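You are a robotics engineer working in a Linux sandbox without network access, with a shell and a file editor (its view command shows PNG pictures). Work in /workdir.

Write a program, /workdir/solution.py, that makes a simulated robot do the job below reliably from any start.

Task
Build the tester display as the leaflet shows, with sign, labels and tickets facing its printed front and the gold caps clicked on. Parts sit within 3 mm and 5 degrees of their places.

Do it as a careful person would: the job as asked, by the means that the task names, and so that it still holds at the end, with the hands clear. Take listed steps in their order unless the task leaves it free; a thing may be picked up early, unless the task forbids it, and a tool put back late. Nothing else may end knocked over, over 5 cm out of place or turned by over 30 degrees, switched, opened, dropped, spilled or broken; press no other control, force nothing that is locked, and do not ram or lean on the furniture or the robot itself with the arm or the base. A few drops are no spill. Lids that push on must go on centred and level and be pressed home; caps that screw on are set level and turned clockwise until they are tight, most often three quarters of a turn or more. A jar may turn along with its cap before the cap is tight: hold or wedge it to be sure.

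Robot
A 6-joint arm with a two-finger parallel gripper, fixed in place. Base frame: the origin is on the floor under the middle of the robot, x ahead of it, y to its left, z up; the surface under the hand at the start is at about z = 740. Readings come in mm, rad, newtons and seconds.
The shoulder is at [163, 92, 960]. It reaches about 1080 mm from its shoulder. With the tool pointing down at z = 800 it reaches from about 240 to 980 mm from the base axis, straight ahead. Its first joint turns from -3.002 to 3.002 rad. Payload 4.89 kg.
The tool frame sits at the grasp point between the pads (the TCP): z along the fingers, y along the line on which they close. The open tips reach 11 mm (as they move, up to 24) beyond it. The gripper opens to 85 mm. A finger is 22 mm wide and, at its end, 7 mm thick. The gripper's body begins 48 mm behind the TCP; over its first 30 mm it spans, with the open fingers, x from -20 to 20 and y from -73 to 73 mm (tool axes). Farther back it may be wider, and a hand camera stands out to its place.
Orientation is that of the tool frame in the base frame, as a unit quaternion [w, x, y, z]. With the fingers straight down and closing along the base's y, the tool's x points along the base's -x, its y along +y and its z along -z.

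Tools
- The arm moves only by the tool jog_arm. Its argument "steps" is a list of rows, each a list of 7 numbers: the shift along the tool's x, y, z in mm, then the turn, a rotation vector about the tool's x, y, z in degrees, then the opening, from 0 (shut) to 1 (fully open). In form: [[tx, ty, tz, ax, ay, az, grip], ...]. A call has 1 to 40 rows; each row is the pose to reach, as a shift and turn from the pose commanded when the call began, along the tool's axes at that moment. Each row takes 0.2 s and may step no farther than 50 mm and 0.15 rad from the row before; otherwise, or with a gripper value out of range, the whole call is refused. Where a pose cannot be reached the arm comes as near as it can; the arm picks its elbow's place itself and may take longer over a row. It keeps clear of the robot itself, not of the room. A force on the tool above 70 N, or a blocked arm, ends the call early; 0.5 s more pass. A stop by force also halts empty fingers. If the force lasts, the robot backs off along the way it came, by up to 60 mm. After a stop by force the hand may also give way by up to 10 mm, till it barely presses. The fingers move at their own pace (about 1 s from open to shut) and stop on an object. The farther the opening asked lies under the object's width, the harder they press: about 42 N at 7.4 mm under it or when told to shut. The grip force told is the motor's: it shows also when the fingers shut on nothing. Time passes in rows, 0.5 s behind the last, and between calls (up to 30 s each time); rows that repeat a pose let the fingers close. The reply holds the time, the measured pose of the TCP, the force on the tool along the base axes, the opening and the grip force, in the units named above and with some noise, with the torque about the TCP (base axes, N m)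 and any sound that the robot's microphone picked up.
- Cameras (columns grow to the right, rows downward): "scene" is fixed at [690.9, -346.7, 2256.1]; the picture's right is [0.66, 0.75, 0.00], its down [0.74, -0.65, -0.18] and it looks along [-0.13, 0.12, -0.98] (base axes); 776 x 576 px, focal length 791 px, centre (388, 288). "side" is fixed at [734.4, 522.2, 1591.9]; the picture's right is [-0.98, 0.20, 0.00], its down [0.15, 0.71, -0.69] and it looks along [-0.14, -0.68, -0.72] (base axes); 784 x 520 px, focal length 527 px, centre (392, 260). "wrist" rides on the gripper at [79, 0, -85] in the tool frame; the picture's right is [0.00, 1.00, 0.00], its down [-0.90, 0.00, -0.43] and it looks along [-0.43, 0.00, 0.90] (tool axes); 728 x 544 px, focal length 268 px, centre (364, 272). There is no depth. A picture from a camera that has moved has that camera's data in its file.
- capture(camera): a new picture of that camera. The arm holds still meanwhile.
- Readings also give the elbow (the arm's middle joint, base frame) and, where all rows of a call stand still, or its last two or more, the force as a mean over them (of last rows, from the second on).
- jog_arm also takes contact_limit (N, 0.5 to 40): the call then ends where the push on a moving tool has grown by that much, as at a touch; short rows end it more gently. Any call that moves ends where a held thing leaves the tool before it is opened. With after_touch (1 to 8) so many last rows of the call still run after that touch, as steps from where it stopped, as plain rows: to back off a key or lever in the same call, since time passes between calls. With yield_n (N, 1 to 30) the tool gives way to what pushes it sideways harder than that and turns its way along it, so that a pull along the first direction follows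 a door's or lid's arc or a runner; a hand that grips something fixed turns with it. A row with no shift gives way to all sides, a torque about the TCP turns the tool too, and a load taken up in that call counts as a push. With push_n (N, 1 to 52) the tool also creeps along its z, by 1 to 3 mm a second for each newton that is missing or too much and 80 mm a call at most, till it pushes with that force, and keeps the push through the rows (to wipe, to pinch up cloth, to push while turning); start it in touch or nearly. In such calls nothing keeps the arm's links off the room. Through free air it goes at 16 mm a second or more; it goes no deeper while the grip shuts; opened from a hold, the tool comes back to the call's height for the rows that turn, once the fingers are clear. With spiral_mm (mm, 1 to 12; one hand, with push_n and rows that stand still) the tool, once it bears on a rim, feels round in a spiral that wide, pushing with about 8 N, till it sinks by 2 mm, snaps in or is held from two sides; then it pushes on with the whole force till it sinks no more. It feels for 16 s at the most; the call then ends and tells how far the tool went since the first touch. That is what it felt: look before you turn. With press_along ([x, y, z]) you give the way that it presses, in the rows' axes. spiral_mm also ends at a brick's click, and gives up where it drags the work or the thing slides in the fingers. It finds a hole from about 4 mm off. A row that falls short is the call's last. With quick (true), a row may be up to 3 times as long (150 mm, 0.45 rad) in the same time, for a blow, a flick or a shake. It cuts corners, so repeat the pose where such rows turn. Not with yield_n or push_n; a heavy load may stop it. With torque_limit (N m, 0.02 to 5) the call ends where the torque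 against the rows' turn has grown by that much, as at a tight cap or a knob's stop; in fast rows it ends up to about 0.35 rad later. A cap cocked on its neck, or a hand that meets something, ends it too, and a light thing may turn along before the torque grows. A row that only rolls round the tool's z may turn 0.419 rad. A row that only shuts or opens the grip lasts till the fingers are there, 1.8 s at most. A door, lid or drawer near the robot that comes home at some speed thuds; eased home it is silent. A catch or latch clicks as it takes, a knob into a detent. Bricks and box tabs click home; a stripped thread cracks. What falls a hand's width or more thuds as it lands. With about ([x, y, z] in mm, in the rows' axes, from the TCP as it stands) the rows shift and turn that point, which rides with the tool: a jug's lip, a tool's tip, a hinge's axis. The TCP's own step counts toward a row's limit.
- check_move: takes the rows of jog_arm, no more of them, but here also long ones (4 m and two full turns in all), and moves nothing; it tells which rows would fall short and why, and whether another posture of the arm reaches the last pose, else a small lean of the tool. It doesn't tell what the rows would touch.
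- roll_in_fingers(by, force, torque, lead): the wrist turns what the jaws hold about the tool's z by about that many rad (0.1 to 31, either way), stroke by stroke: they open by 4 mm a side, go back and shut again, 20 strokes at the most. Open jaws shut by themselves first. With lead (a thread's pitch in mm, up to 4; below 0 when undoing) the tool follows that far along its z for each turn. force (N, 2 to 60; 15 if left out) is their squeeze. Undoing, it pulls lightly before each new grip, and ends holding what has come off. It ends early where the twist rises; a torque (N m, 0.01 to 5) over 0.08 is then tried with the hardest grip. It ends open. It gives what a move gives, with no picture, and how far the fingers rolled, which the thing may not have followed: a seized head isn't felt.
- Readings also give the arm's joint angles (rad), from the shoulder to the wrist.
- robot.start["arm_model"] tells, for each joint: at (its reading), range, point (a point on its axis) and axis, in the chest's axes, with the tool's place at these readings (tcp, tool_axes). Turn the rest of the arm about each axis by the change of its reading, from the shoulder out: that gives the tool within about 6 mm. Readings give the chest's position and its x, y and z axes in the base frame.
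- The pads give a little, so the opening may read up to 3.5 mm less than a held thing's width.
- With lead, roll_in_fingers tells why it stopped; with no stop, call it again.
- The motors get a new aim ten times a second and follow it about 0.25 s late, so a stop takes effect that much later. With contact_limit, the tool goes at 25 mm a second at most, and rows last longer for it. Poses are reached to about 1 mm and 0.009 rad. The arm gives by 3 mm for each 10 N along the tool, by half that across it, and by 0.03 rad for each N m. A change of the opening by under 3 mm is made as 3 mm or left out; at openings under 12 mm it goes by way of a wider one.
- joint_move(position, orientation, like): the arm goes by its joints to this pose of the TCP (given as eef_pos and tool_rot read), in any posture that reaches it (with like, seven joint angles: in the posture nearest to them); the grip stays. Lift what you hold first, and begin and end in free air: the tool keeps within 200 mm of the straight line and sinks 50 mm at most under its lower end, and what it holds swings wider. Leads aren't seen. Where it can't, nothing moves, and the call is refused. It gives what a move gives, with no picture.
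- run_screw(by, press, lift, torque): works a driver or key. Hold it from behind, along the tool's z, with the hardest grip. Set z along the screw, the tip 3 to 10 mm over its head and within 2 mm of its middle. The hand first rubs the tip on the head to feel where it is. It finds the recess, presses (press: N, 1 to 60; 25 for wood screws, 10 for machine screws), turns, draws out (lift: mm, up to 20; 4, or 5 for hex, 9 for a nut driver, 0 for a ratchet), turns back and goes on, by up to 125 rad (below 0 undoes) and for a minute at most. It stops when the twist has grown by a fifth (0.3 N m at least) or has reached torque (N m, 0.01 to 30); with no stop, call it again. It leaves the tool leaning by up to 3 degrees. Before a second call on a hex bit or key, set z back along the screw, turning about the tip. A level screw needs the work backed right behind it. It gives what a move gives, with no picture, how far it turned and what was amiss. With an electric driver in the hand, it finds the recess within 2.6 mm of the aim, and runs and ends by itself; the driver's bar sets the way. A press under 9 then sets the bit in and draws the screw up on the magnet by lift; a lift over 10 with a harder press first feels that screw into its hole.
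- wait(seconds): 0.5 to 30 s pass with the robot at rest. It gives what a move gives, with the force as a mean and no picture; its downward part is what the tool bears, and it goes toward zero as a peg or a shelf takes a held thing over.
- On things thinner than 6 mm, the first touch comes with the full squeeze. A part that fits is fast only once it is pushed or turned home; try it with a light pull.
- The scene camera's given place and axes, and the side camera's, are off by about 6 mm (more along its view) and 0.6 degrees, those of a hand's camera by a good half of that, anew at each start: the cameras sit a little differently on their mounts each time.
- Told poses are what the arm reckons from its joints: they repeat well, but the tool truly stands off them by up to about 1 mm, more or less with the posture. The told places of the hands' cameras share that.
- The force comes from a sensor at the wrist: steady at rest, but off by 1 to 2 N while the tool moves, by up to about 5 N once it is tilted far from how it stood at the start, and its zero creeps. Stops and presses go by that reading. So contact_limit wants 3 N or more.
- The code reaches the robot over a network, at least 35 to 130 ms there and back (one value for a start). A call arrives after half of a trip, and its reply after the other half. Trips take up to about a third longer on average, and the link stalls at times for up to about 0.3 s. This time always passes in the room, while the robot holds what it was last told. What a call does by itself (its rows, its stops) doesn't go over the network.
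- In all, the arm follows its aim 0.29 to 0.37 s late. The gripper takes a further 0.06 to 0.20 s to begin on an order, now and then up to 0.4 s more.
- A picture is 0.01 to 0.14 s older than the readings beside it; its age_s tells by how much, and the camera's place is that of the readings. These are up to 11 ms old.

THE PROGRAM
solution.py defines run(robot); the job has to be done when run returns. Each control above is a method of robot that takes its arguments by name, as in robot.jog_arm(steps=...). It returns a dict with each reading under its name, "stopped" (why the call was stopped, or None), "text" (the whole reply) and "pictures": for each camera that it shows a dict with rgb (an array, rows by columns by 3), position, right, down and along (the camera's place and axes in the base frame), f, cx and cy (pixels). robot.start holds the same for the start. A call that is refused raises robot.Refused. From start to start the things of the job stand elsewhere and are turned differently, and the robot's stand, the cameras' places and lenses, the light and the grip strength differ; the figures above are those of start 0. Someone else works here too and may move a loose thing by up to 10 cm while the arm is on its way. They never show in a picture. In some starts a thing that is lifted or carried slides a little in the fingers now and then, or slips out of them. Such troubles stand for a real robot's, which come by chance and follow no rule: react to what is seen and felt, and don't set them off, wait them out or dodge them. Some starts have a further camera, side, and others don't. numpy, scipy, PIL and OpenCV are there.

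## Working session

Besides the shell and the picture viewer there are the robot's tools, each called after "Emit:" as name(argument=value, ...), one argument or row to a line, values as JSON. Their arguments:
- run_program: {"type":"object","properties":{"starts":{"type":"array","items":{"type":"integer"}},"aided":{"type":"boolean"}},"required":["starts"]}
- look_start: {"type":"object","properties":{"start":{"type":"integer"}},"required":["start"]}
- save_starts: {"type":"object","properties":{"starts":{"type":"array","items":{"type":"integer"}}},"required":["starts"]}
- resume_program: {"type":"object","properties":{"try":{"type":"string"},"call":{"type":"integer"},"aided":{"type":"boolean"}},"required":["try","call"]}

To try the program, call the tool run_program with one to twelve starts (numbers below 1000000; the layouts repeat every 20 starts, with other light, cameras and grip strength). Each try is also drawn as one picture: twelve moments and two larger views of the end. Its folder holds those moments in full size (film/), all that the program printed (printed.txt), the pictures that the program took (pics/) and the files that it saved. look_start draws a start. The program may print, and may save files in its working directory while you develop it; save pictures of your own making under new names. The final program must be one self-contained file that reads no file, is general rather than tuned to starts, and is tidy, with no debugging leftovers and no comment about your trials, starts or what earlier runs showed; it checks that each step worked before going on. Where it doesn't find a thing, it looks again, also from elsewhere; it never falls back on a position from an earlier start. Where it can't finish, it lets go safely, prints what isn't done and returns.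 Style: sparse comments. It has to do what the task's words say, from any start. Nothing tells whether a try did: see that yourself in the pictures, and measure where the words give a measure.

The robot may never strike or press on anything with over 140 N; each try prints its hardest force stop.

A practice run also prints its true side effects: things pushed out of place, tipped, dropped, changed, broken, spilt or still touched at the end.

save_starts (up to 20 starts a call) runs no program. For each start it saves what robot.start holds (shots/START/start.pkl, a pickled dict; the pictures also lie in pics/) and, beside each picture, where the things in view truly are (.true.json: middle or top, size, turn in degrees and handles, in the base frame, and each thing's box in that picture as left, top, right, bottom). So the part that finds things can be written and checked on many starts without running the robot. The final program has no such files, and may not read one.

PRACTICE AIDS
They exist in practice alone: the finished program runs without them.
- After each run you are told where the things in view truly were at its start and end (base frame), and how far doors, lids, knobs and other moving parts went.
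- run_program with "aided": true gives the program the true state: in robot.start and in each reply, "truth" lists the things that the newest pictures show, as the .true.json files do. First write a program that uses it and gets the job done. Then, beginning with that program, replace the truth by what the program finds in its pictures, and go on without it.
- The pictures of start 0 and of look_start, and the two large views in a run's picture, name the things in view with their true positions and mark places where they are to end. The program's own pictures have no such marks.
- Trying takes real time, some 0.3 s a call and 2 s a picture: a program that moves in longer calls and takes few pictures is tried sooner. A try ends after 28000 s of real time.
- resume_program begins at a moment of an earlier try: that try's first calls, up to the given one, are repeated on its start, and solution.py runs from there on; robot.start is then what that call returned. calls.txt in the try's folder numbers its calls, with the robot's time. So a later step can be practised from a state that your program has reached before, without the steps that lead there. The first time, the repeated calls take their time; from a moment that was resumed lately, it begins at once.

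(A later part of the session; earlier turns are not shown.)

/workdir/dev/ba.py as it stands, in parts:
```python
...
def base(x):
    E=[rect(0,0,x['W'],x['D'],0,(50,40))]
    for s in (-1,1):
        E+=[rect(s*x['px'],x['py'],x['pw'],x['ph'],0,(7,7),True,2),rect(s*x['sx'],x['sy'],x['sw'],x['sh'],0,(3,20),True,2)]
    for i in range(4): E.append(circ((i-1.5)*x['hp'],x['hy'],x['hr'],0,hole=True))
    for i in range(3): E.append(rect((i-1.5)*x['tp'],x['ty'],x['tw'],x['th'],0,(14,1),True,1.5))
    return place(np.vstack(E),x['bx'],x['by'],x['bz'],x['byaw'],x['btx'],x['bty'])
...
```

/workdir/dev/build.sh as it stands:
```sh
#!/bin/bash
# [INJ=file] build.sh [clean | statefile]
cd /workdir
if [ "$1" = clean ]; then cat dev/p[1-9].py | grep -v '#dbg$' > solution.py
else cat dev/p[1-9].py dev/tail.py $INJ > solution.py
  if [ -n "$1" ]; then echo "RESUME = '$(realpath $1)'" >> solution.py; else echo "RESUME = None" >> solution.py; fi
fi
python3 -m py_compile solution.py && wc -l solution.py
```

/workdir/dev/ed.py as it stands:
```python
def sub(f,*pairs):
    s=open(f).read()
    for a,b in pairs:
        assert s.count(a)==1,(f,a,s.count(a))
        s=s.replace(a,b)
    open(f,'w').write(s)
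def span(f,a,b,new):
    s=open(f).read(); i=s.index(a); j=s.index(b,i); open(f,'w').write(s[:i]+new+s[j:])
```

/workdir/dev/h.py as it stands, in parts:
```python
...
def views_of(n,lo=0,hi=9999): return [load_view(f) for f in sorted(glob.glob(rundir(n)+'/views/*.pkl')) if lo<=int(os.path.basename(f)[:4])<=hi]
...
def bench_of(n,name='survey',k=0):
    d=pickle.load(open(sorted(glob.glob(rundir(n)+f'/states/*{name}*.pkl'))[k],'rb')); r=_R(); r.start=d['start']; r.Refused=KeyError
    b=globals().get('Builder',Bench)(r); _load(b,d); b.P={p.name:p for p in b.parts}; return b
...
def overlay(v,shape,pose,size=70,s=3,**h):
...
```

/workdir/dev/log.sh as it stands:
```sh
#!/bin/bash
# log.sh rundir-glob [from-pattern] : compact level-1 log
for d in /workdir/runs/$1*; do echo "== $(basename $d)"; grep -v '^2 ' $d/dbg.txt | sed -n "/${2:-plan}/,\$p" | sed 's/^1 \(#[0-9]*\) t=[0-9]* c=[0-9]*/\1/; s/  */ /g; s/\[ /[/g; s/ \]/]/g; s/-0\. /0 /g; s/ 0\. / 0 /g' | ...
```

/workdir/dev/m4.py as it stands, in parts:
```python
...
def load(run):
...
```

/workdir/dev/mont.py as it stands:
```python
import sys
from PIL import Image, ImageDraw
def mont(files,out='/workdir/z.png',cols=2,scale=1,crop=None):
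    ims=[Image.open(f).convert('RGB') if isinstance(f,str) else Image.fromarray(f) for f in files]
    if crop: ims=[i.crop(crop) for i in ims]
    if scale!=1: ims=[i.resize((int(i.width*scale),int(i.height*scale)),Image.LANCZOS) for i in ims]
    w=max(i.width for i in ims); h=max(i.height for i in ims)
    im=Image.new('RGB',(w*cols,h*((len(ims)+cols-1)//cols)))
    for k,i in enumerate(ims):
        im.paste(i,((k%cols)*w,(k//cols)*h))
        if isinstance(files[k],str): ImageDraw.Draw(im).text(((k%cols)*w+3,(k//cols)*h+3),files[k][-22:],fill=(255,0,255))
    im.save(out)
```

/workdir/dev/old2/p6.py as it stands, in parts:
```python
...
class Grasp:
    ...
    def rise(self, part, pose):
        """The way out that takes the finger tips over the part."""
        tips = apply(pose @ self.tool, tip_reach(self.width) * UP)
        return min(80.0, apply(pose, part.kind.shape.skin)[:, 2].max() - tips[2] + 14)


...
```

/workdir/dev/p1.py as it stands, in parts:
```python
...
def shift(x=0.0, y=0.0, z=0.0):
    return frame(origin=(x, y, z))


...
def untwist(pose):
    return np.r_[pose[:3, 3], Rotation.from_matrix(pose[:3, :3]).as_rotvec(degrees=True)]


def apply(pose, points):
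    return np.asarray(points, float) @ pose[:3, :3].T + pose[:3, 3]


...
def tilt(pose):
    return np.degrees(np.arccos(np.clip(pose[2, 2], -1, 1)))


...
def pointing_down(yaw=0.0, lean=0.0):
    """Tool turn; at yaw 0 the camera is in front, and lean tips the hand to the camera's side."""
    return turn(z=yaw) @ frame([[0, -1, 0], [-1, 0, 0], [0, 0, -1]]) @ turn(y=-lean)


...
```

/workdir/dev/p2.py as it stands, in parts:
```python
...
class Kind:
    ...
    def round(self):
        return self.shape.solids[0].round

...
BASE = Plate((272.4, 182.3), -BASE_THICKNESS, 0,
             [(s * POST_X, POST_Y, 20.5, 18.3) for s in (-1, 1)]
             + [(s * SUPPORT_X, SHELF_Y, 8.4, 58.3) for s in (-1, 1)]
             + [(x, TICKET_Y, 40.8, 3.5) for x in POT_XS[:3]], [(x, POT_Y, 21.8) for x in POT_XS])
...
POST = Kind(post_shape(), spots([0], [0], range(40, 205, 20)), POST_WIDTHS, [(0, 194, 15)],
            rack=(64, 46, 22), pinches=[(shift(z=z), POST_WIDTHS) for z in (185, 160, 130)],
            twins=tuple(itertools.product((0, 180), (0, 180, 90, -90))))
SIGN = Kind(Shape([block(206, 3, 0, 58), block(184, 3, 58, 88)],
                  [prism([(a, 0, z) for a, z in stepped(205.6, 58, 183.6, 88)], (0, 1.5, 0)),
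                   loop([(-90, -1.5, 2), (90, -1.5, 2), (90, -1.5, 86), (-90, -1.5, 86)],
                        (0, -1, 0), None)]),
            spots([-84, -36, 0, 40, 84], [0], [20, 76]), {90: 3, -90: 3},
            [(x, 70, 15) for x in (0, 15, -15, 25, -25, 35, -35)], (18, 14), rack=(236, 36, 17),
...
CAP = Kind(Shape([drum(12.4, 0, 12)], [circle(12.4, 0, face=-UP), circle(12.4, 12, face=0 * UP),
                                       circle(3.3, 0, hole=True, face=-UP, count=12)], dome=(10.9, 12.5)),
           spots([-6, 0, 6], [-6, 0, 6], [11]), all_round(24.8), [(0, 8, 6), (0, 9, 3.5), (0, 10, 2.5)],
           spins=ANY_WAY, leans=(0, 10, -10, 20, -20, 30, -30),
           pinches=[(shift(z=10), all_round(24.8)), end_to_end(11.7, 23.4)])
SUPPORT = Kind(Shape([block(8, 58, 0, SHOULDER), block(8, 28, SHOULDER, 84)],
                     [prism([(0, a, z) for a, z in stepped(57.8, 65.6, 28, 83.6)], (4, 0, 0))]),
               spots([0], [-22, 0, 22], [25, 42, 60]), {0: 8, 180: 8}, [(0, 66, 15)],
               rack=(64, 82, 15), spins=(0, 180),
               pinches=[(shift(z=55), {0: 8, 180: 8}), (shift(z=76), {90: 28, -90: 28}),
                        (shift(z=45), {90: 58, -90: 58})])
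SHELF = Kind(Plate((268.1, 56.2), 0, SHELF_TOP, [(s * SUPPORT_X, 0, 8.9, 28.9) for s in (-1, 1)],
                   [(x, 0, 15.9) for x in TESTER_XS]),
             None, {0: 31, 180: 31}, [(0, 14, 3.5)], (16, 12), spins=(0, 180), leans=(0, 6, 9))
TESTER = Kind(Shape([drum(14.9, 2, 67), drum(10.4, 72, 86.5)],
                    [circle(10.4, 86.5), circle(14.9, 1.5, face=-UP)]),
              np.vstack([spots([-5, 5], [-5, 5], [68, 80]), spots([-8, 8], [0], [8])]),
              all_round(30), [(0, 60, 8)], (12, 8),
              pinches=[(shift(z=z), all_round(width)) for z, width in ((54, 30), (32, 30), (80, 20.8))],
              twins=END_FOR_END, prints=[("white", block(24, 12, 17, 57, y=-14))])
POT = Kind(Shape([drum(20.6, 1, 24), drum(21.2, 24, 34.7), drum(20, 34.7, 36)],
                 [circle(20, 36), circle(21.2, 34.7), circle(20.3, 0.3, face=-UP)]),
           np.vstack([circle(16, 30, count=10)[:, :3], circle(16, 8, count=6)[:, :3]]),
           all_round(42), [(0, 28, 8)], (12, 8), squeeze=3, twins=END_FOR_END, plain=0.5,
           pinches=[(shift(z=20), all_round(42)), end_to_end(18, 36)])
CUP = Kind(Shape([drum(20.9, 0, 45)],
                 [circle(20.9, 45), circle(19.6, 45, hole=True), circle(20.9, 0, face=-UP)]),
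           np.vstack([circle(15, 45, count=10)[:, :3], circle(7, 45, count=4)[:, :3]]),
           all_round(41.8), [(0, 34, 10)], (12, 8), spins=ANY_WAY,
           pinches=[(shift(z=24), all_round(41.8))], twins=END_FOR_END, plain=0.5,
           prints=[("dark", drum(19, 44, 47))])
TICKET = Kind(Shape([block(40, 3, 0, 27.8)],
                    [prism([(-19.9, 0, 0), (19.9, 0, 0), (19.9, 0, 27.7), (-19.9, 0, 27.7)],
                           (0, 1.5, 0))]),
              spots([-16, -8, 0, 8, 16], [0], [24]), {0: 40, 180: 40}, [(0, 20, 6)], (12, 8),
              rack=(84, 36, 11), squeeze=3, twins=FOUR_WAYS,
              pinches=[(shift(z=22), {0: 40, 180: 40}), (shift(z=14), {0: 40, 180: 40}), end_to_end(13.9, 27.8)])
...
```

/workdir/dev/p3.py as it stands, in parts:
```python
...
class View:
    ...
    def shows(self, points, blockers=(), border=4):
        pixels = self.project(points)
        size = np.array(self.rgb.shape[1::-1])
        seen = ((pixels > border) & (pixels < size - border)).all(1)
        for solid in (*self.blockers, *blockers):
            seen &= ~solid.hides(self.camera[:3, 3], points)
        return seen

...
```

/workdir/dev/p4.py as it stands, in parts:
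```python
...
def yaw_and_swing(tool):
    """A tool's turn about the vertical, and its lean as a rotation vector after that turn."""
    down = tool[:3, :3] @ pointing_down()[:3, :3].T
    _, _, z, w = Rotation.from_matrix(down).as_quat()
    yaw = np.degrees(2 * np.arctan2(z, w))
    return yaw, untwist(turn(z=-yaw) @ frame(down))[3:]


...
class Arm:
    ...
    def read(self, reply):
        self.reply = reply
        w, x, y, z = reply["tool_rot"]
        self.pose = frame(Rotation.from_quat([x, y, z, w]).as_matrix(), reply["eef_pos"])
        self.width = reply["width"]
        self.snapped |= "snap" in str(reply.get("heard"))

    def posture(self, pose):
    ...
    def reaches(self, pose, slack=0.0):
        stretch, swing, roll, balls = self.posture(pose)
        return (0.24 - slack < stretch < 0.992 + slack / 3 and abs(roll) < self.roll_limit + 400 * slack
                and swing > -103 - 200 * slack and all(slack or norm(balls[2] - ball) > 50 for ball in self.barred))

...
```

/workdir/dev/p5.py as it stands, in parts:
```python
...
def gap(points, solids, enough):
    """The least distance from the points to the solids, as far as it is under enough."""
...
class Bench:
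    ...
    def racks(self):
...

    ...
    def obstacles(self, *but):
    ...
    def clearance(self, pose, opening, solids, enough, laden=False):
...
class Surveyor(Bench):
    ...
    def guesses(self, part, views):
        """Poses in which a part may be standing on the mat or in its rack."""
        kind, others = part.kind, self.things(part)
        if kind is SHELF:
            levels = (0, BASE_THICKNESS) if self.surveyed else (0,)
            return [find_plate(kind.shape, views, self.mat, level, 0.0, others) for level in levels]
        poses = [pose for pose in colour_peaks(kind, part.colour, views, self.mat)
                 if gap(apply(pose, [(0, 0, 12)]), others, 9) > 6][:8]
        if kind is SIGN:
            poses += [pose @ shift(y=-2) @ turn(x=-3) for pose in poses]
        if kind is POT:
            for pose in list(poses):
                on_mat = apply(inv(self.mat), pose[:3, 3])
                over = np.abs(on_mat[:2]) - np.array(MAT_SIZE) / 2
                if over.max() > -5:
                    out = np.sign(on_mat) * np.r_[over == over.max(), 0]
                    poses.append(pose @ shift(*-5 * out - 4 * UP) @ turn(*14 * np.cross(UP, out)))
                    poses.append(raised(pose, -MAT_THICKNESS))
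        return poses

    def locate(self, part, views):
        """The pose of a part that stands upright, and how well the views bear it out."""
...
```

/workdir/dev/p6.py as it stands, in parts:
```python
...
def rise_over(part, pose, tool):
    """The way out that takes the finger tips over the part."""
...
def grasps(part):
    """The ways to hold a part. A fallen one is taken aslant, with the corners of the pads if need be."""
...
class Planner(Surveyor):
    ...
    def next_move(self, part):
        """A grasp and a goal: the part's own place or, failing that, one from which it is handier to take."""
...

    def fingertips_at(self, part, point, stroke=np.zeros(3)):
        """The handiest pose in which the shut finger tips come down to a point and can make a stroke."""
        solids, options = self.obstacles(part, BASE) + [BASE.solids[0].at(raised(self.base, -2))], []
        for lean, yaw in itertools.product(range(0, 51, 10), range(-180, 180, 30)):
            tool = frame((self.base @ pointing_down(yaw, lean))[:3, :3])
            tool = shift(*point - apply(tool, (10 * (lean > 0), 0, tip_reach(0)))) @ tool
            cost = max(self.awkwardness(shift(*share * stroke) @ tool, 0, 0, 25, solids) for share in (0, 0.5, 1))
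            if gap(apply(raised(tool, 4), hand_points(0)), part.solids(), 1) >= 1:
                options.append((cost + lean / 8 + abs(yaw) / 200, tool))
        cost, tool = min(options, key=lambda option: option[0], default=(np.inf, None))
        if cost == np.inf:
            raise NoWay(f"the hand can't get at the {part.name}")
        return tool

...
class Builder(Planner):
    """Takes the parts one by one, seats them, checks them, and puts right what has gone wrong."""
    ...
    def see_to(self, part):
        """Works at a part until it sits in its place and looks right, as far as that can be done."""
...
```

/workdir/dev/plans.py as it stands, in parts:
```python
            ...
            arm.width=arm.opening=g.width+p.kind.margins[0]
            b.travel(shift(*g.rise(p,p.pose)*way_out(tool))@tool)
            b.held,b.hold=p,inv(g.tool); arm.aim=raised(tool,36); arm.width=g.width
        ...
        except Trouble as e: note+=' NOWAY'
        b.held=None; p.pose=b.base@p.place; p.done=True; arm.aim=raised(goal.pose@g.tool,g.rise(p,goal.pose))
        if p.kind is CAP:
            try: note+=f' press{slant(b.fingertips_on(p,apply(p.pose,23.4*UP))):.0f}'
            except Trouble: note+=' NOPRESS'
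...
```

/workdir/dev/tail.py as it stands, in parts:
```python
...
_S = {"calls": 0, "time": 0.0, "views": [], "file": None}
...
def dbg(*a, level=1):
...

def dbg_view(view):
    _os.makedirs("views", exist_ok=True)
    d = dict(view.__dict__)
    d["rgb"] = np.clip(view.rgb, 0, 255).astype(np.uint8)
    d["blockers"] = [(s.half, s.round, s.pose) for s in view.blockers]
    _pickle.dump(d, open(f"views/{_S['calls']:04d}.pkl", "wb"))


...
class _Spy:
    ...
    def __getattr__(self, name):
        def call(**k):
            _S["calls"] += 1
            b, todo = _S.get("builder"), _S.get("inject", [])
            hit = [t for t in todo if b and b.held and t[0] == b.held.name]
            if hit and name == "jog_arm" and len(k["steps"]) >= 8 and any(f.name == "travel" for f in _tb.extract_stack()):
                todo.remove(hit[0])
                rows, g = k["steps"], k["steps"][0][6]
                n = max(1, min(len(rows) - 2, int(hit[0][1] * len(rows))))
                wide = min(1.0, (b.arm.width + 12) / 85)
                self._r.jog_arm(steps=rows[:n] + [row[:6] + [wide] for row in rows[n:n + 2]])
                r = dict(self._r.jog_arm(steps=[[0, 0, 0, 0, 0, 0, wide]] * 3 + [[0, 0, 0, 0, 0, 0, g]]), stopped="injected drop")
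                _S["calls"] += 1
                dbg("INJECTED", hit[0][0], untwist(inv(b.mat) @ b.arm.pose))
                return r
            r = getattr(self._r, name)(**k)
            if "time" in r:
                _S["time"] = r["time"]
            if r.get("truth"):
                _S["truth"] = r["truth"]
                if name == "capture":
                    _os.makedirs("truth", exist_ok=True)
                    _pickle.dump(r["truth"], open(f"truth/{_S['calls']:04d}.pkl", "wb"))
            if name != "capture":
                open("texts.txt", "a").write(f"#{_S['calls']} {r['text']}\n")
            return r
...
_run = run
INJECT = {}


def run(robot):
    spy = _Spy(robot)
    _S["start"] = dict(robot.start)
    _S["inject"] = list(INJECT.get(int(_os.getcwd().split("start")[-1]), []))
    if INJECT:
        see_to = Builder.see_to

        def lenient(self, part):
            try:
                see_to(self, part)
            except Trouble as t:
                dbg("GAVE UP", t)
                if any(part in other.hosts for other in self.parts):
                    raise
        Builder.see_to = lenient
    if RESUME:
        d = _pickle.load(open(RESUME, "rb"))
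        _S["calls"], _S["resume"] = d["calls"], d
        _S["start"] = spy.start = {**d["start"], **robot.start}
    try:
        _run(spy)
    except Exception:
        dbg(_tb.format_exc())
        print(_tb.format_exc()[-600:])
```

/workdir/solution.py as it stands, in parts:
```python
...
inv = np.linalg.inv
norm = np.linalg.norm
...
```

```bash
cd /workdir; export OMP_NUM_THREADS=1 OPENBLAS_NUM_THREADS=1
python3 - <<'E'
exec(open('/workdir/dev/ed.py').read())
sub('dev/tail.py',
("def dbg_view(view):", '''_print = print
if __name__ != "__main__":
    def print(*a):
        dbg("PRINT", *a)
        if str(a[0]).startswith(("The display", "Not done", "Stopped", "Trace")):
            _print(str(a[0])[:200])


def dbg_view(view):'''),
('''            _S["calls"] += 1
            b, todo''','''            _S["calls"] += 1
            if _S["calls"] - _S["first"] == MAX_CALLS:
                raise RuntimeError("too many calls")
            b, todo'''),
("INJECT = {}\n","INJECT = {}\nMAX_CALLS = 1300\nONLY = False\n"),
('''            try:
                see_to(self, part)
''','''            wanted = [p for p in self.parts if p.name in dict(mine)]
            if ONLY and not (part in wanted or any(part in p.hosts or any(part in h.hosts for h in p.hosts) for p in wanted)):
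                return
            try:
                see_to(self, part)
'''),
('''                    raise
        Builder.see_to = lenient''','''                    raise
                self.parts = [p for p in self.parts if p is not part]
        fault, mine = Builder.fault, list(_S["inject"])
        Builder.fault = lambda self, part, *a: fault(self, part, *a) if part.done else None
        Builder.see_to = lenient'''),
('''    try:
        _run(spy)''','''    _S["first"] = _S["calls"]
    try:
        _run(spy)'''),
('''print(_tb.format_exc()[-600:])''','''_print(_tb.format_exc()[-300:])'''))
sub('dev/plans.py',("g.rise(p,p.pose)","rise_over(p,p.pose,tool)"),("g.rise(p,goal.pose)","rise_over(p,goal.pose,goal.pose@g.tool)"),("fingertips_on","fingertips_at"))
E
ls runs/018_start*/states/*before_left_post* runs/019_start*/states/*before_left_post* runs/017_start*/states/*before_left_post* | awk -F/ '{print $2}' | uniq | tr '\n' ' '
(python3 dev/plans.py 18/0 18/14 18/18 18/21 18/28 18/7 17/9 17/10 17/11> /tmp/p1.txt 2>&1 &  python3 dev/plans.py 19/2 19/3 19/4 19/5 19/6 17/13 17/15 17/16 17/17 > /tmp/p2.txt 2>&1; wait); cat /tmp/p1.txt /tmp/p2.txt | cut -c1-330
```

```text
017_start10 017_start11 017_start13 017_start14 017_start15 017_start16 017_start17 017_start18 017_start21 017_start22 017_start28 017_start9 018_start0 018_start14 018_start18 018_start21 018_start28 018_start7 019_start1 019_start2 019_start3 019_start4 019_start5 019_start6 18/0 lp:0/0 rp:0/-0 s:0/90 lc:0/-80 press10 rc:0/-80 press10 ls:15/0 rs:15/0 s:9/0 pt:10/-10 tt:10/0 ot:10/30 pt:10/30 gp:10/0 bp:30/-40 (8s) bp:10/0 sc:10/0 gt:0/0 bt:0/0 bt:0/0 23s rows846
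18/14 lp:20/-0 rp:10/-0 s:25/90 lc:0/-80 press10 rc:0/80 press10 ls:15/-0 rs:15/-0 s:9/-0 pt:10/-10 tt:10/-0 ot:10/30 pt:10/30 gp:10/-10 (2s) bp:10/-0 bp:10/20 sc:10/-0 gt:0/-0 bt:0/-0 bt:0/-0 23s rows940
18/18 lp:20/0 rp:15/270 s:35/90 lc:20/70 (3s) press20 rc:10/70 press10 ls:15/0 rs:15/0 s:9/0 pt:10/-10 tt:10/0 ot:10/30 pt:10/30 gp:15/-30 bp:10/0 bp:10/0 sc:10/0 gt:0/0 bt:0/0 bt:0/0 27s rows867
18/21 lp:0/-0 rp:0/-0 s:0/-90 lc:0/80 press10 rc:0/80 press10 ls:15/-0 rs:15/-0 s:9/-0 pt:10/-10 tt:10/30 ot:10/30 pt:10/30 gp:10/-0 bp:15/160 SPOT (9s) bp:10/-0 sc:10/-0 gt:0/-0 bt:0/-0 bt:0/-0 24s rows930
18/28 lp:30/0 rp:40/270 s:35/-90 lc:20/70 (3s) press20 rc:0/-80 press10 ls:15/0 rs:15/0 s:9/-0 pt:10/-10 tt:10/0 ot:10/30 pt:10/30 gp:10/0 bp:10/20 bp:10/0 sc:10/0 gt:0/0 bt:0/0 bt:0/0 16s rows882
18/7 lp:0/-0 rp:0/-0 s:0/90 lc:0/80 press10 rc:0/80 press10 ls:15/-0 rs:15/-0 s:9/-0 pt:10/-10 tt:10/30 ot:10/30 pt:10/30 gp:10/-0 bp:10/-0 bp:10/-0 sc:10/-0 gt:0/-0 bt:0/-0 bt:0/-0 14s rows809
17/9 lp:30/0 rp:40/270 s:35/270 lc:20/70 (3s) press20 rc:0/-80 press10 ls:15/0 rs:15/0 s:9/0 pt:10/-10 tt:10/0 ot:10/30 pt:10/30 gp:10/0 bp:10/0 bp:10/0 sc:10/0 gt:0/0 bt:0/0 bt:0/0 23s rows851
17/10 lp:10/-0 rp:0/-0 s:15/90 lc:0/-80 press10 rc:0/-80 press10 ls:15/-0 rs:15/-0 s:9/-0 pt:10/-10 tt:10/30 ot:10/30 pt:10/30 gp:10/-0 bp:10/-20 bp:10/-0 sc:10/-0 gt:0/-0 bt:0/-0 bt:0/-0 19s rows938
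17/11 lp:0/-0 rp:0/-0 s:0/-90 lc:0/80 press10 rc:0/80 press10 ls:15/-0 rs:15/-0 s:9/-0 pt:10/-10 tt:10/-20 (2s) ot:10/30 pt:10/30 gp:10/-0 bp:10/-0 bp:10/-0 sc:10/-0 gt:0/-0 bt:0/-0 bt:0/-0 21s rows845
19/2 lp:0/-0 rp:0/-0 s:0/90 left cap NONE rc:0/80 press10 ls:15/-0 rs:15/-0 s:9/-0 pt:10/-0 tt:10/30 ot:10/30 pt:10/30 gp:10/-0 bp:10/-0 bp:10/-0 sc:10/-0 gt:0/-0 bt:0/-0 bt:0/-0 14s rows810
19/3 lp:0/-0 rp:0/-0 s:0/90 lc:0/80 press10 rc:0/80 press10 ls:15/-0 rs:15/-0 s:9/-0 pt:10/-10 tt:10/30 ot:10/30 pt:10/30 gp:10/-0 bp:10/-0 bp:10/-0 sc:10/-0 gt:0/-0 bt:0/-0 bt:0/-0 18s rows919
19/4 lp:20/-0 rp:15/270 s:35/90 lc:20/70 (3s) press20 rc:10/70 press10 ls:15/-0 rs:15/-0 s:9/-0 pt:10/-10 tt:10/30 ot:10/30 pt:10/30 gp:10/-0 bp:23/-50 SPOT (9s) bp:10/20 sc:10/-0 gt:0/-0 bt:0/-0 bt:0/-0 34s rows943
19/5 lp:0/-0 rp:0/-0 s:15/90 lc:0/-80 press10 rc:0/-80 press10 ls:15/-0 rs:15/-0 s:9/0 pt:10/-10 tt:10/30 ot:10/30 pt:10/30 gp:10/-0 bp:10/-0 bp:10/-0 sc:10/-0 gt:0/-0 bt:0/-0 bt:0/-0 14s rows851
19/6 lp:30/0 rp:40/270 s:35/-90 lc:20/70 (3s) press20 rc:0/-80 press10 ls:15/0 rs:15/0 s:9/0 pt:10/-10 tt:10/30 ot:10/30 pt:10/30 gp:10/0 bp:10/0 bp:10/20 sc:10/0 gt:0/0 bt:0/0 bt:0/0 24s rows925
17/13 lp:0/0 rp:0/-0 s:0/90 lc:0/80 press10 rc:0/80 press10 ls:15/0 rs:15/0 s:9/-0 pt:10/-10 tt:10/0 ot:10/30 pt:10/30 gp:10/0 bp:7/30 (5s) bp:10/0 sc:10/0 gt:0/0 bt:0/0 bt:0/0 23s rows851
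17/15 lp:0/-0 rp:0/-0 s:0/90 lc:0/-80 press10 rc:0/-80 press10 ls:15/-0 rs:15/-0 s:9/-0 pt:10/-10 tt:10/30 ot:10/30 pt:10/30 gp:10/-0 bp:7/-90 SPOT (13s) bp:10/-0 sc:10/-0 gt:0/-0 bt:0/-0 bt:0/-0 29s rows826
17/16 lp:0/0 rp:0/-0 s:0/90 lc:0/80 press10 rc:0/80 press10 ls:15/0 rs:15/0 s:9/0 pt:10/-10 tt:10/0 ot:10/30 pt:10/30 gp:10/0 blue pot NONE bp:10/0 sc:10/0 gt:0/0 bt:0/0 bt:0/0 30s rows875
17/17 lp:0/0 rp:0/-0 s:0/90 lc:0/80 press10 rc:0/80 press10 ls:15/0 rs:15/0 s:9/0 pt:10/30 tt:10/0 ot:10/30 pt:10/30 gp:10/0 bp:10/-20 bp:10/0 sc:10/0 gt:0/0 bt:0/0 bt:0/0 19s rows806
```

```bash
cd /workdir; export OMP_NUM_THREADS=1 OPENBLAS_NUM_THREADS=1
cat > /tmp/x.py <<'E'
exec(open('dev/h.py').read())
for key,name in (('19/2','left cap'),('17/16','blue pot'),('18/21','blue pot'),('19/4','blue pot'),('17/15','blue pot'),('18/0','blue pot'),('17/13','blue pot')):
    b=bench_of(key,'before_left_post'); p=b.P[name]
    for q in b.parts:
        if q is p: break
        q.pose=b.base@q.place; q.done=True
    print('==',key,name,untwist(inv(b.mat)@p.pose).round(1),'tilt',round(tilt(p.pose),1),'leaflet',None if b.leaflet is None else untwist(inv(b.mat)@b.leaflet).round(), 'stretch',b.arm.posture(p.pose@shift(z=20)@pointing_down()).stretch)
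    near=[(q.name,apply(inv(b.mat),q.pose[:3,3]).round()) for q in b.parts if q is not p and norm((q.pose-p.pose)[:2,3])<110]
    print('  near',near,[untwist(inv(b.mat)@r.pose)[:3].round() for r in b.racks() if norm((r.pose-p.pose)[:2,3])<150])
    f=b.next_move(p)
E
python3 /tmp/x.py; grep -h "plan blue pot\|plan left cap" runs/019_start2/dbg.txt runs/017_start16/dbg.txt runs/018_start21/dbg.txt runs/019_start4/dbg.txt runs/017_start15/dbg.txt runs/018_start0/dbg.txt | head
```

```text
== 19/2 left cap [-381.1  139.8   -0.5    0.    -0.     0. ] tilt 0.0 leaflet [175. 218. -10.   0.   0.  -4.] stretch 0.9464362418449398
  near [] [array([-340.,    5.,   11.]), array([-401.,    5.,   11.]), array([-306.,  125.,    8.])]
no plan left cap 36
no plan left cap 60
== 17/16 blue pot [404.8 184.4  -4.3 -13.8   0.    3.6] tilt 13.8 leaflet None stretch 0.8031340549678364
  near [] []
no plan blue pot 1
no plan blue pot 60
== 18/21 blue pot [ 259.3  181.    -3.5   -3.5  -23.1 -161. ] tilt 16.3 leaflet None stretch 0.8623182665578064
  near [] []
no plan blue pot 1
plan blue pot width 42 slants 1.52 15.00 yaw 160.00 goal None [  40. -100.    0.   -0.   -0.   -0.] 11.57
== 19/4 blue pot [ 196.3  180.    -3.6   -9.6  -18.1 -120.8] tilt 16.9 leaflet [240. 298.  -9.  -0.   0.  -0.] stretch 1.0490731166988034
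  near [('right post', array([102., 136.,   8.])), ('right cap', array([102., 136., 218.]))] []
no plan blue pot 1
plan blue pot width 42 slants 6.10 22.50 yaw -50.00 goal None [ 100. -100.    0.   -0.   -0.   -0.] 7.30
== 17/15 blue pot [324.4 190.6  -4.4 -10.6   9.7  90.2] tilt 12.9 leaflet None stretch 0.8656477050045351
  near [] []
no plan blue pot 1
plan blue pot width 42 slants 5.42 7.50 yaw -90.00 goal None [340. -20.   0.   0.  -0.   0.] 18.97
== 18/0 blue pot [362.4 184.2  -4.5 -13.7   3.9  36.7] tilt 14.0 leaflet None stretch 0.805339484305968
  near [] []
plan blue pot width 42 slants 16.13 30.00 yaw -40.00 goal 0 [-38.  24.  18.  -0.   0.  -0.] 22.22
== 17/13 blue pot [338.5 189.3  -5.2 -10.6  -3.8 -31.4] tilt 11.1 leaflet None stretch 0.8635296362591822
  near [] []
plan blue pot width 42 slants 3.71 7.50 yaw 30.00 goal 0 [-39.  24.  18.   0.   0.  -0.] 7.19
1 #120 t=241 c=47 plan left cap width 24.80 slants 0.00 0.00 yaw -80.00 goal 0 [-113.  137.  218.   -0.   -0.   -0.] 0.94
1 #688 t=1070 c=96 no plan blue pot 1
1 #688 t=1070 c=96 plan blue pot width 42 slants 6.93 10.00 yaw 150.00 goal None [ 100. -100.    0.   -0.   -0.    0.] 7.65
1 #721 t=1134 c=101 plan blue pot width 42 slants 10.00 10.00 yaw 0.00 goal 0 [-38.  25.  18.   0.  -0.  -0.] 4.83
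1 #176 t=399 c=98 plan left cap width 24.80 slants 20.00 20.00 yaw 70.00 goal 0 [-114.  136.  218.   -0.    0.   -0.] 4.73
1 #97 t=225 c=47 plan left cap [-80 0 0 0] 0.96
1 #328 t=619 c=73 plan blue pot [-40 40 0 0] 21.29
```

```bash
cd /workdir; export OMP_NUM_THREADS=1 OPENBLAS_NUM_THREADS=1
cat > /tmp/x.py <<'E'
exec(open('dev/h.py').read())
b=bench_of('19/2','before_left_post'); p=b.P['left cap']
for q in b.parts:
    if q is p: break
    q.pose=b.base@q.place; q.done=True
print(b.arm.shoulder, untwist(b.mat), p.pose[:3,3])
sol=b.obstacles(p,BASE)
for g in list(grasps(p))[:36:4]:
    t=p.pose@g.tool; po=b.arm.posture(t)
    print(round(yaw_and_swing(t)[0]),b.arm.reaches(t),po.stretch,po.swing,po.roll,[ (i,round(b.clearance(t,g.opening,[s],9),1)) for i,s in enumerate(sol) if b.clearance(t,g.opening,[s],9)<9])
E
python3 /tmp/x.py; grep "located left cap\|located right cap\|hover" runs/019_start2/dbg.txt | head -12; python3 - <<'E'
import pickle,glob
for s in range(20):
    d=pickle.load(open(f'/workdir/shots/{s}/start.pkl','rb')); m=d['arm_model']; print(s,[round(x) for x in m['point'][0]],d['chest position'],d['eef_pos'],d['joint angles'][0])
E
```

```text
[ 59.9   0.  960. ] [ 567.5  -273.68  749.22    0.     -0.   -134.96] [ 935.74 -102.84  748.69]
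45 True 0.9469320793986048 -15.435699987079802 -150.4737240078478 [(8, np.float64(-7.6))]
85 False 0.9469320793986048 -15.435699987079802 169.5262759921522 [(8, np.float64(-7.6))]
125 True 0.9469320793986048 -15.435699987079802 129.5262759921522 [(8, np.float64(-7.6))]
165 True 0.9469320793986048 -15.435699987079802 89.52627599215216 [(8, np.float64(-7.6))]
205 True 0.9469320793986048 -15.435699987079802 49.52627599215219 [(8, np.float64(-7.6))]
245 True 0.9469320793986048 -15.435699987079802 9.5262759921522 [(8, np.float64(-7.6))]
-75 True 0.9469320793986048 -15.435699987079802 -30.473724007847807 [(8, np.float64(-7.6))]
-35 True 0.9469320793986048 -15.435699987079802 -70.47372400784782 [(8, np.float64(-7.6))]
5 True 0.9469320793986048 -15.435699987079802 -110.47372400784782 [(8, np.float64(-7.6))]
1 #20 t=37 c=28 located left cap [-382.85  140.28    0.06    0.     -0.      0.  ] 0.92
1 #20 t=37 c=30 located right cap [-228.37   -7.1     0.11   -0.      0.      0.  ] 0.85
1 #35 t=111 c=46 hover [ 0.23 -0.08 -0.14 -0.    0.    0.69] 0.92
1 #57 t=148 c=46 hover [ 0.61 -0.27 -0.16 -0.    0.   -0.3 ] 0.93
1 #83 t=192 c=47 hover [ 1.12  0.37 -0.06  0.    0.   -0.01] 0.79
1 #142 t=356 c=92 located left cap [-245.27  -95.24    0.06    0.      0.      0.  ] 0.80
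1 #146 t=381 c=99 hover [ 4.8   0.28 -0.66 -0.02 -1.64 -0.56] 0.31
0 [60, 0, 0] [-0.1, -0.1, 960.1] [505.5, -296.6, 1041.0] -0.84
1 [60, 0, 0] [-0.0, -0.2, 959.9] [337.4, -535.6, 1030.7] -1.318
2 [60, 0, 0] [-0.1, -0.0, 960.0] [549.5, -337.5, 1056.9] -0.831
3 [60, 0, 0] [0.1, -0.1, 960.1] [591.3, -243.1, 1033.6] -0.66
4 [60, 0, 0] [0.0, 0.2, 960.0] [156.6, -589.2, 1091.1] -1.635
5 [60, 0, 0] [0.0, -0.0, 960.1] [585.7, -46.9, 1052.1] -0.346
6 [60, 0, 0] [0.1, 0.1, 959.8] [558.4, 47.1, 1012.1] -0.176
7 [60, 0, 0] [0.0, -0.1, 960.1] [425.6, -181.0, 999.4] -0.794
8 [60, 0, 0] [0.1, -0.1, 960.0] [455.1, -188.1, 1069.7] -0.754
9 [60, 0, 0] [0.2, 0.1, 959.9] [558.8, 115.4, 1025.9] -0.037
10 [60, 0, 0] [0.1, 0.0, 960.1] [401.0, -273.3, 1048.8] -0.988
11 [60, 0, 0] [-0.1, -0.1, 960.2] [559.0, -43.2, 1085.5] -0.358
12 [60, 0, 0] [0.2, 0.1, 959.9] [363.1, -456.5, 1037.1] -1.232
13 [60, 0, 0] [-0.0, 0.2, 960.0] [451.8, -381.1, 1018.0] -1.019
14 [60, 0, 0] [0.1, -0.1, 960.0] [234.5, -474.1, 1101.2] -1.487
15 [60, 0, 0] [0.1, 0.0, 959.8] [308.2, -495.5, 1016.8] -1.351
16 [60, 0, 0] [-0.1, -0.2, 960.1] [558.6, -46.8, 1082.9] -0.365
17 [60, 0, 0] [-0.1, -0.0, 960.1] [255.7, -371.7, 1087.6] -1.41
18 [60, 0, 0] [-0.0, 0.1, 959.9] [204.8, -388.3, 1091.5] -1.543
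19 [60, 0, 0] [0.1, -0.1, 959.9] [323.3, -425.4, 1027.9] -1.288
```

```bash
cd /workdir; export OMP_NUM_THREADS=1 OPENBLAS_NUM_THREADS=1
cat > /tmp/x.py <<'E'
exec(open('dev/h.py').read())
b=bench_of('19/2','before_left_post'); p=b.P['left cap']
V=views_of('19/2',0,20)
rows=[]
for v in V:
    v.camera=v.told@b.error
    if v.shows(p.pose[None,:3,3],border=60).all(): rows.append(overlay(v,CAP.shape,p.pose,60,3))
cv2.imwrite('/tmp/a.png',np.hstack(rows[:4])[...,::-1])
for n in ('sign','left cap','right cap'): print(n,untwist(inv(b.mat)@b.P[n].pose))
E
python3 /tmp/x.py; W=150 dev/log.sh 019_start2 "located" | sed -n '1,60p' | grep -v "located [gbpto]"
```

```text
sign [-306.03  125.45    3.38   -2.67    0.     -0.11]
left cap [-381.09  139.83   -0.53    0.     -0.      0.  ]
right cap [-228.49   -7.1     0.28   -0.      0.      0.  ]
== 019_start2
#20 located shelf [47.27 -111.41 0.01 0 0 166.13] 1.00
#20 located left post [-340.58 4.67 3.74 0 0 -0.27] 0.90
#20 located right post [-400.67 4.79 3.61 0 0 0.59] 0.85
#20 located sign [-306.13 125.42 3.42 -2.32 0.01 -0.3] 0.72
#20 located left support [-400.53 -90.18 4.26 0 0 0.32] 0.90
#20 located right support [-340.56 -90.3 4.22 0 0 0.47] 0.90
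#20 located left cap [-382.85 140.28 0.06 0 0 0.] 0.92
#20 located right cap [-228.37 -7.1 0.11 0 0 0.] 0.85
#20 located steel cup [286.51 39.47 0.63 0 0 0.] 0.74
#30 calibration shares [1.00 1.00 1.00 1.00 1.00 1.00 1.00 1.00 1.00 0.99 1.00 0.99 0.99 1.00]
#30 calibration [-1.47 2.45 0.5 -0.11 -0.39 0.11] [617.93 -316.23 775.22 0 0 -134.95]
#31 plan left post width 20 slants 0.00 0.00 yaw -0.00 goal 0 [-113. 137. 8. 0 0 0.] 0.00
#35 hover [0.23 -0.08 -0.14 0 0 0.69] 0.92
#35 neighbour right support 0.29
#42 gripped 20.00 [-0.90 -0.50 0.00] [-0.57 -0.27 -0.32 0.21 -0.09 -0.17]
#45 in hand [-0.54 0.53 -0.61 0.09 0.05 -0.08] [0.63 0.43 0.63 0.48 0.42 0.41 0.40] 20.00
#49 descent [0.00 0.00] 0.16 [-0.10 -0.20 0.10] None
#53 SEEN left post [0.15 -0.12 -1.67 -0.27 0 0.17] 0.98 1
#54 plan right post width 20 slants 0.00 0.00 yaw -0.00 goal 0 [102. 137. 8. 0 0 -180.] 0.90
#57 hover [0.61 -0.27 -0.16 0 0 -0.3] 0.93
#62 gripped 20.00 [-0.30 -0.30 0.40] [-0.08 0.1 -0.61 0.04 0.11 0.24]
#66 in hand [0.15 0.47 -0.21 0.1 -0.06 -0.07] [0.72 0.68 0.69 0.44 0.41 0.39 0.42] 20.00
#73 descent [0.00 0.00] -0.87 [0.00 0.00 -0.30] None
#77 SEEN right post [-0.4 -0.15 -1.11 -0.02 0.05 -0.24] 0.94 1
#78 plan sign width 3 slants 2.67 0.00 yaw 89.79 goal 0 [-5. 137. 157. 0 0 -0.] 1.20
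#83 hover [1.12 0.37 -0.06 0 0. -0.01] 0.79
#90 gripped 2.80 [-0.70 0.70 -0.30] [-0.61 -0.12 0.14 -0.33 -0.24 -0.16]
#93 INJECTED sign [-304.94 131.03 118.18 177.15 -0.02 -0.48]
#93 TROUBLE a move stopped (injected drop)
#110 again left cap 0.25
#110 located sign [-468.72 -154.65 3.99 -6.54 0.03 -3.18] 0.31
#110 blobs [[1.29 [-280. 136. 54.]] [0.48 [-468. -147. 68.]] [0.47 [-133. -169. 29.]] [0.16 [285. -168. 29.]]]
#120 searched sign [-304.86 173.52 4.42] 108.84 0.42
#131 searched sign [-553.49 -118.37 -22.01] 109.81 0.37
#142 located left cap [-245.27 -95.24 0.06 0 0. 0.] 0.80
#143 no plan sign 1
#143 plan sign width 58 slants 19.33 5.00 yaw -0.00 goal None [63. 6. 28. -69. 69. -69.] 25.37
#146 hover [4.8 0.28 -0.66 -0.02 -1.64 -0.56] 0.31
#146 TROUBLE the sign isn't where it was
#148 TROUBLE there is no free way for the hand
#149 TROUBLE there is no free way for the hand
#150 TROUBLE there is no free way for the hand
#151 TROUBLE there is no free way for the hand
#152 TROUBLE there is no free way for the hand
#153 TROUBLE there is no free way for the hand
#154 TROUBLE there is no free way for the hand
#155 TROUBLE there is no free way for the hand
#156 TROUBLE there is no free way for the hand
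#157 TROUBLE there is no free way for the hand
```

View /tmp/a.png

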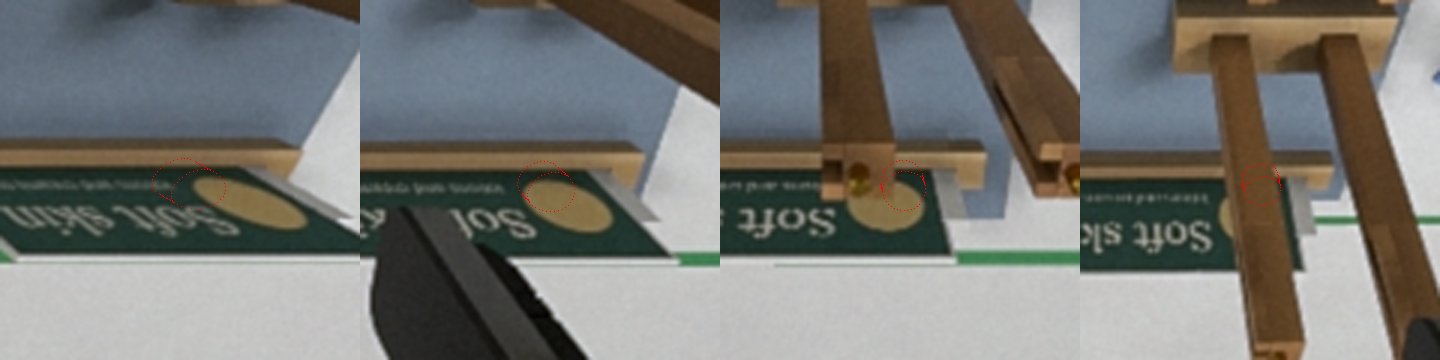

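```bash
cd /workdir; export OMP_NUM_THREADS=1 OPENBLAS_NUM_THREADS=1
python3 - <<'E'
exec(open('/workdir/dev/ed.py').read())
sub('dev/p5.py',('''                 if gap(apply(pose, [(0, 0, 12)]), others, 9) > 6][:8]''','''                 if gap(apply(pose, [(0, 0, 12)]), others, 9) > 6
                 and sum(view.shows(apply(pose, kind.core), others).mean() > 0.6 for view in views) > 1][:8]'''))
E
cat > dev/surv_t.py <<'E'
exec(open('dev/h.py').read())
LEVEL=0
for key in sys.argv[1:]:
    b=bench_of(key,'before_left_post'); old={p.name:p.pose for p in b.parts}
    V=views_of(key,0,40)[:9]
    for v in V: v.camera=v.told@b.error
    for p in b.parts: p.pose=p.home=None
    b.surveyed=False; out=[]; low=(9,'')
    order = (SHELF, POST, SIGN, TESTER, SUPPORT, POT, CAP, TICKET, CUP)
    for p in sorted(b.parts,key=lambda p:order.index(p.kind)):
        pose,score=b.locate(p,V); p.pose=pose if score>.42 else None
        low=min(low,(round(score,2),p.name))
        d=99 if pose is None else min(norm((pose-old[q.name])[:3,3]) for q in b.parts if q.kind is p.kind and q.colour==p.colour)
        if d>3: out.append(f'{p.name} {d:.0f} {score:.2f}')
    print(key,low,out,flush=True)
E
(python3 dev/surv_t.py 18/0 18/14 18/18 18/21 18/28 18/7 17/9 17/10 17/11 17/22 > /tmp/p1.txt 2>&1 &  python3 dev/surv_t.py 19/1 19/2 19/3 19/4 19/5 19/6 17/13 17/15 17/16 17/17 > /tmp/p2.txt 2>&1; wait); cat /tmp/p1.txt /tmp/p2.txt | cut -c1-230
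```

```text
18/0 (np.float64(0.72), 'steel cup') []
18/14 (np.float64(0.82), 'sign') []
18/18 (np.float64(0.76), 'steel cup') []
18/21 (np.float64(0.81), 'sign') []
18/28 (np.float64(0.66), 'sign') []
18/7 (np.float64(0.62), 'steel cup') []
17/9 (np.float64(0.7), 'steel cup') []
17/10 (np.float64(0.76), 'steel cup') []
17/11 (np.float64(0.77), 'steel cup') []
17/22 (np.float64(0.76), 'sign') []
19/1 (np.float64(0.74), 'sign') []
19/2 (np.float64(0.71), 'sign') ['right cap 90 0.79']
19/3 (np.float64(0.78), 'steel cup') []
19/4 (np.float64(0.8), 'steel cup') []
19/5 (np.float64(0.78), 'sign') []
19/6 (np.float64(0.77), 'sign') []
17/13 (np.float64(0.82), 'sign') []
17/15 (np.float64(0.76), 'sign') []
17/16 (np.float64(0.77), 'steel cup') []
17/17 (np.float64(0.81), 'steel cup') []
```

```bash
cd /workdir; cat > dev/inject2.py <<'E'
MAX_CALLS = 1100
INJECT = {
 107: [("left support", .3), ("pink tester", .4), ("green ticket", .4)],
 110: [("right post", .4), ("teal tester", .6), ("steel cup", .4)],
 112: [("left cap", .4), ("orange tester", .3), ("brown pot", .5)],
 113: [("sign", .4), ("purple tester", .5), ("blue ticket", .6)],
 115: [("right support", .5), ("shelf", .4), ("green pot", .4)],
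 119: [("left post", .5), ("right cap", .6), ("brown ticket", .3)],
}
E
INJ=dev/inject2.py dev/build.sh
```

```text
2440 solution.py
```

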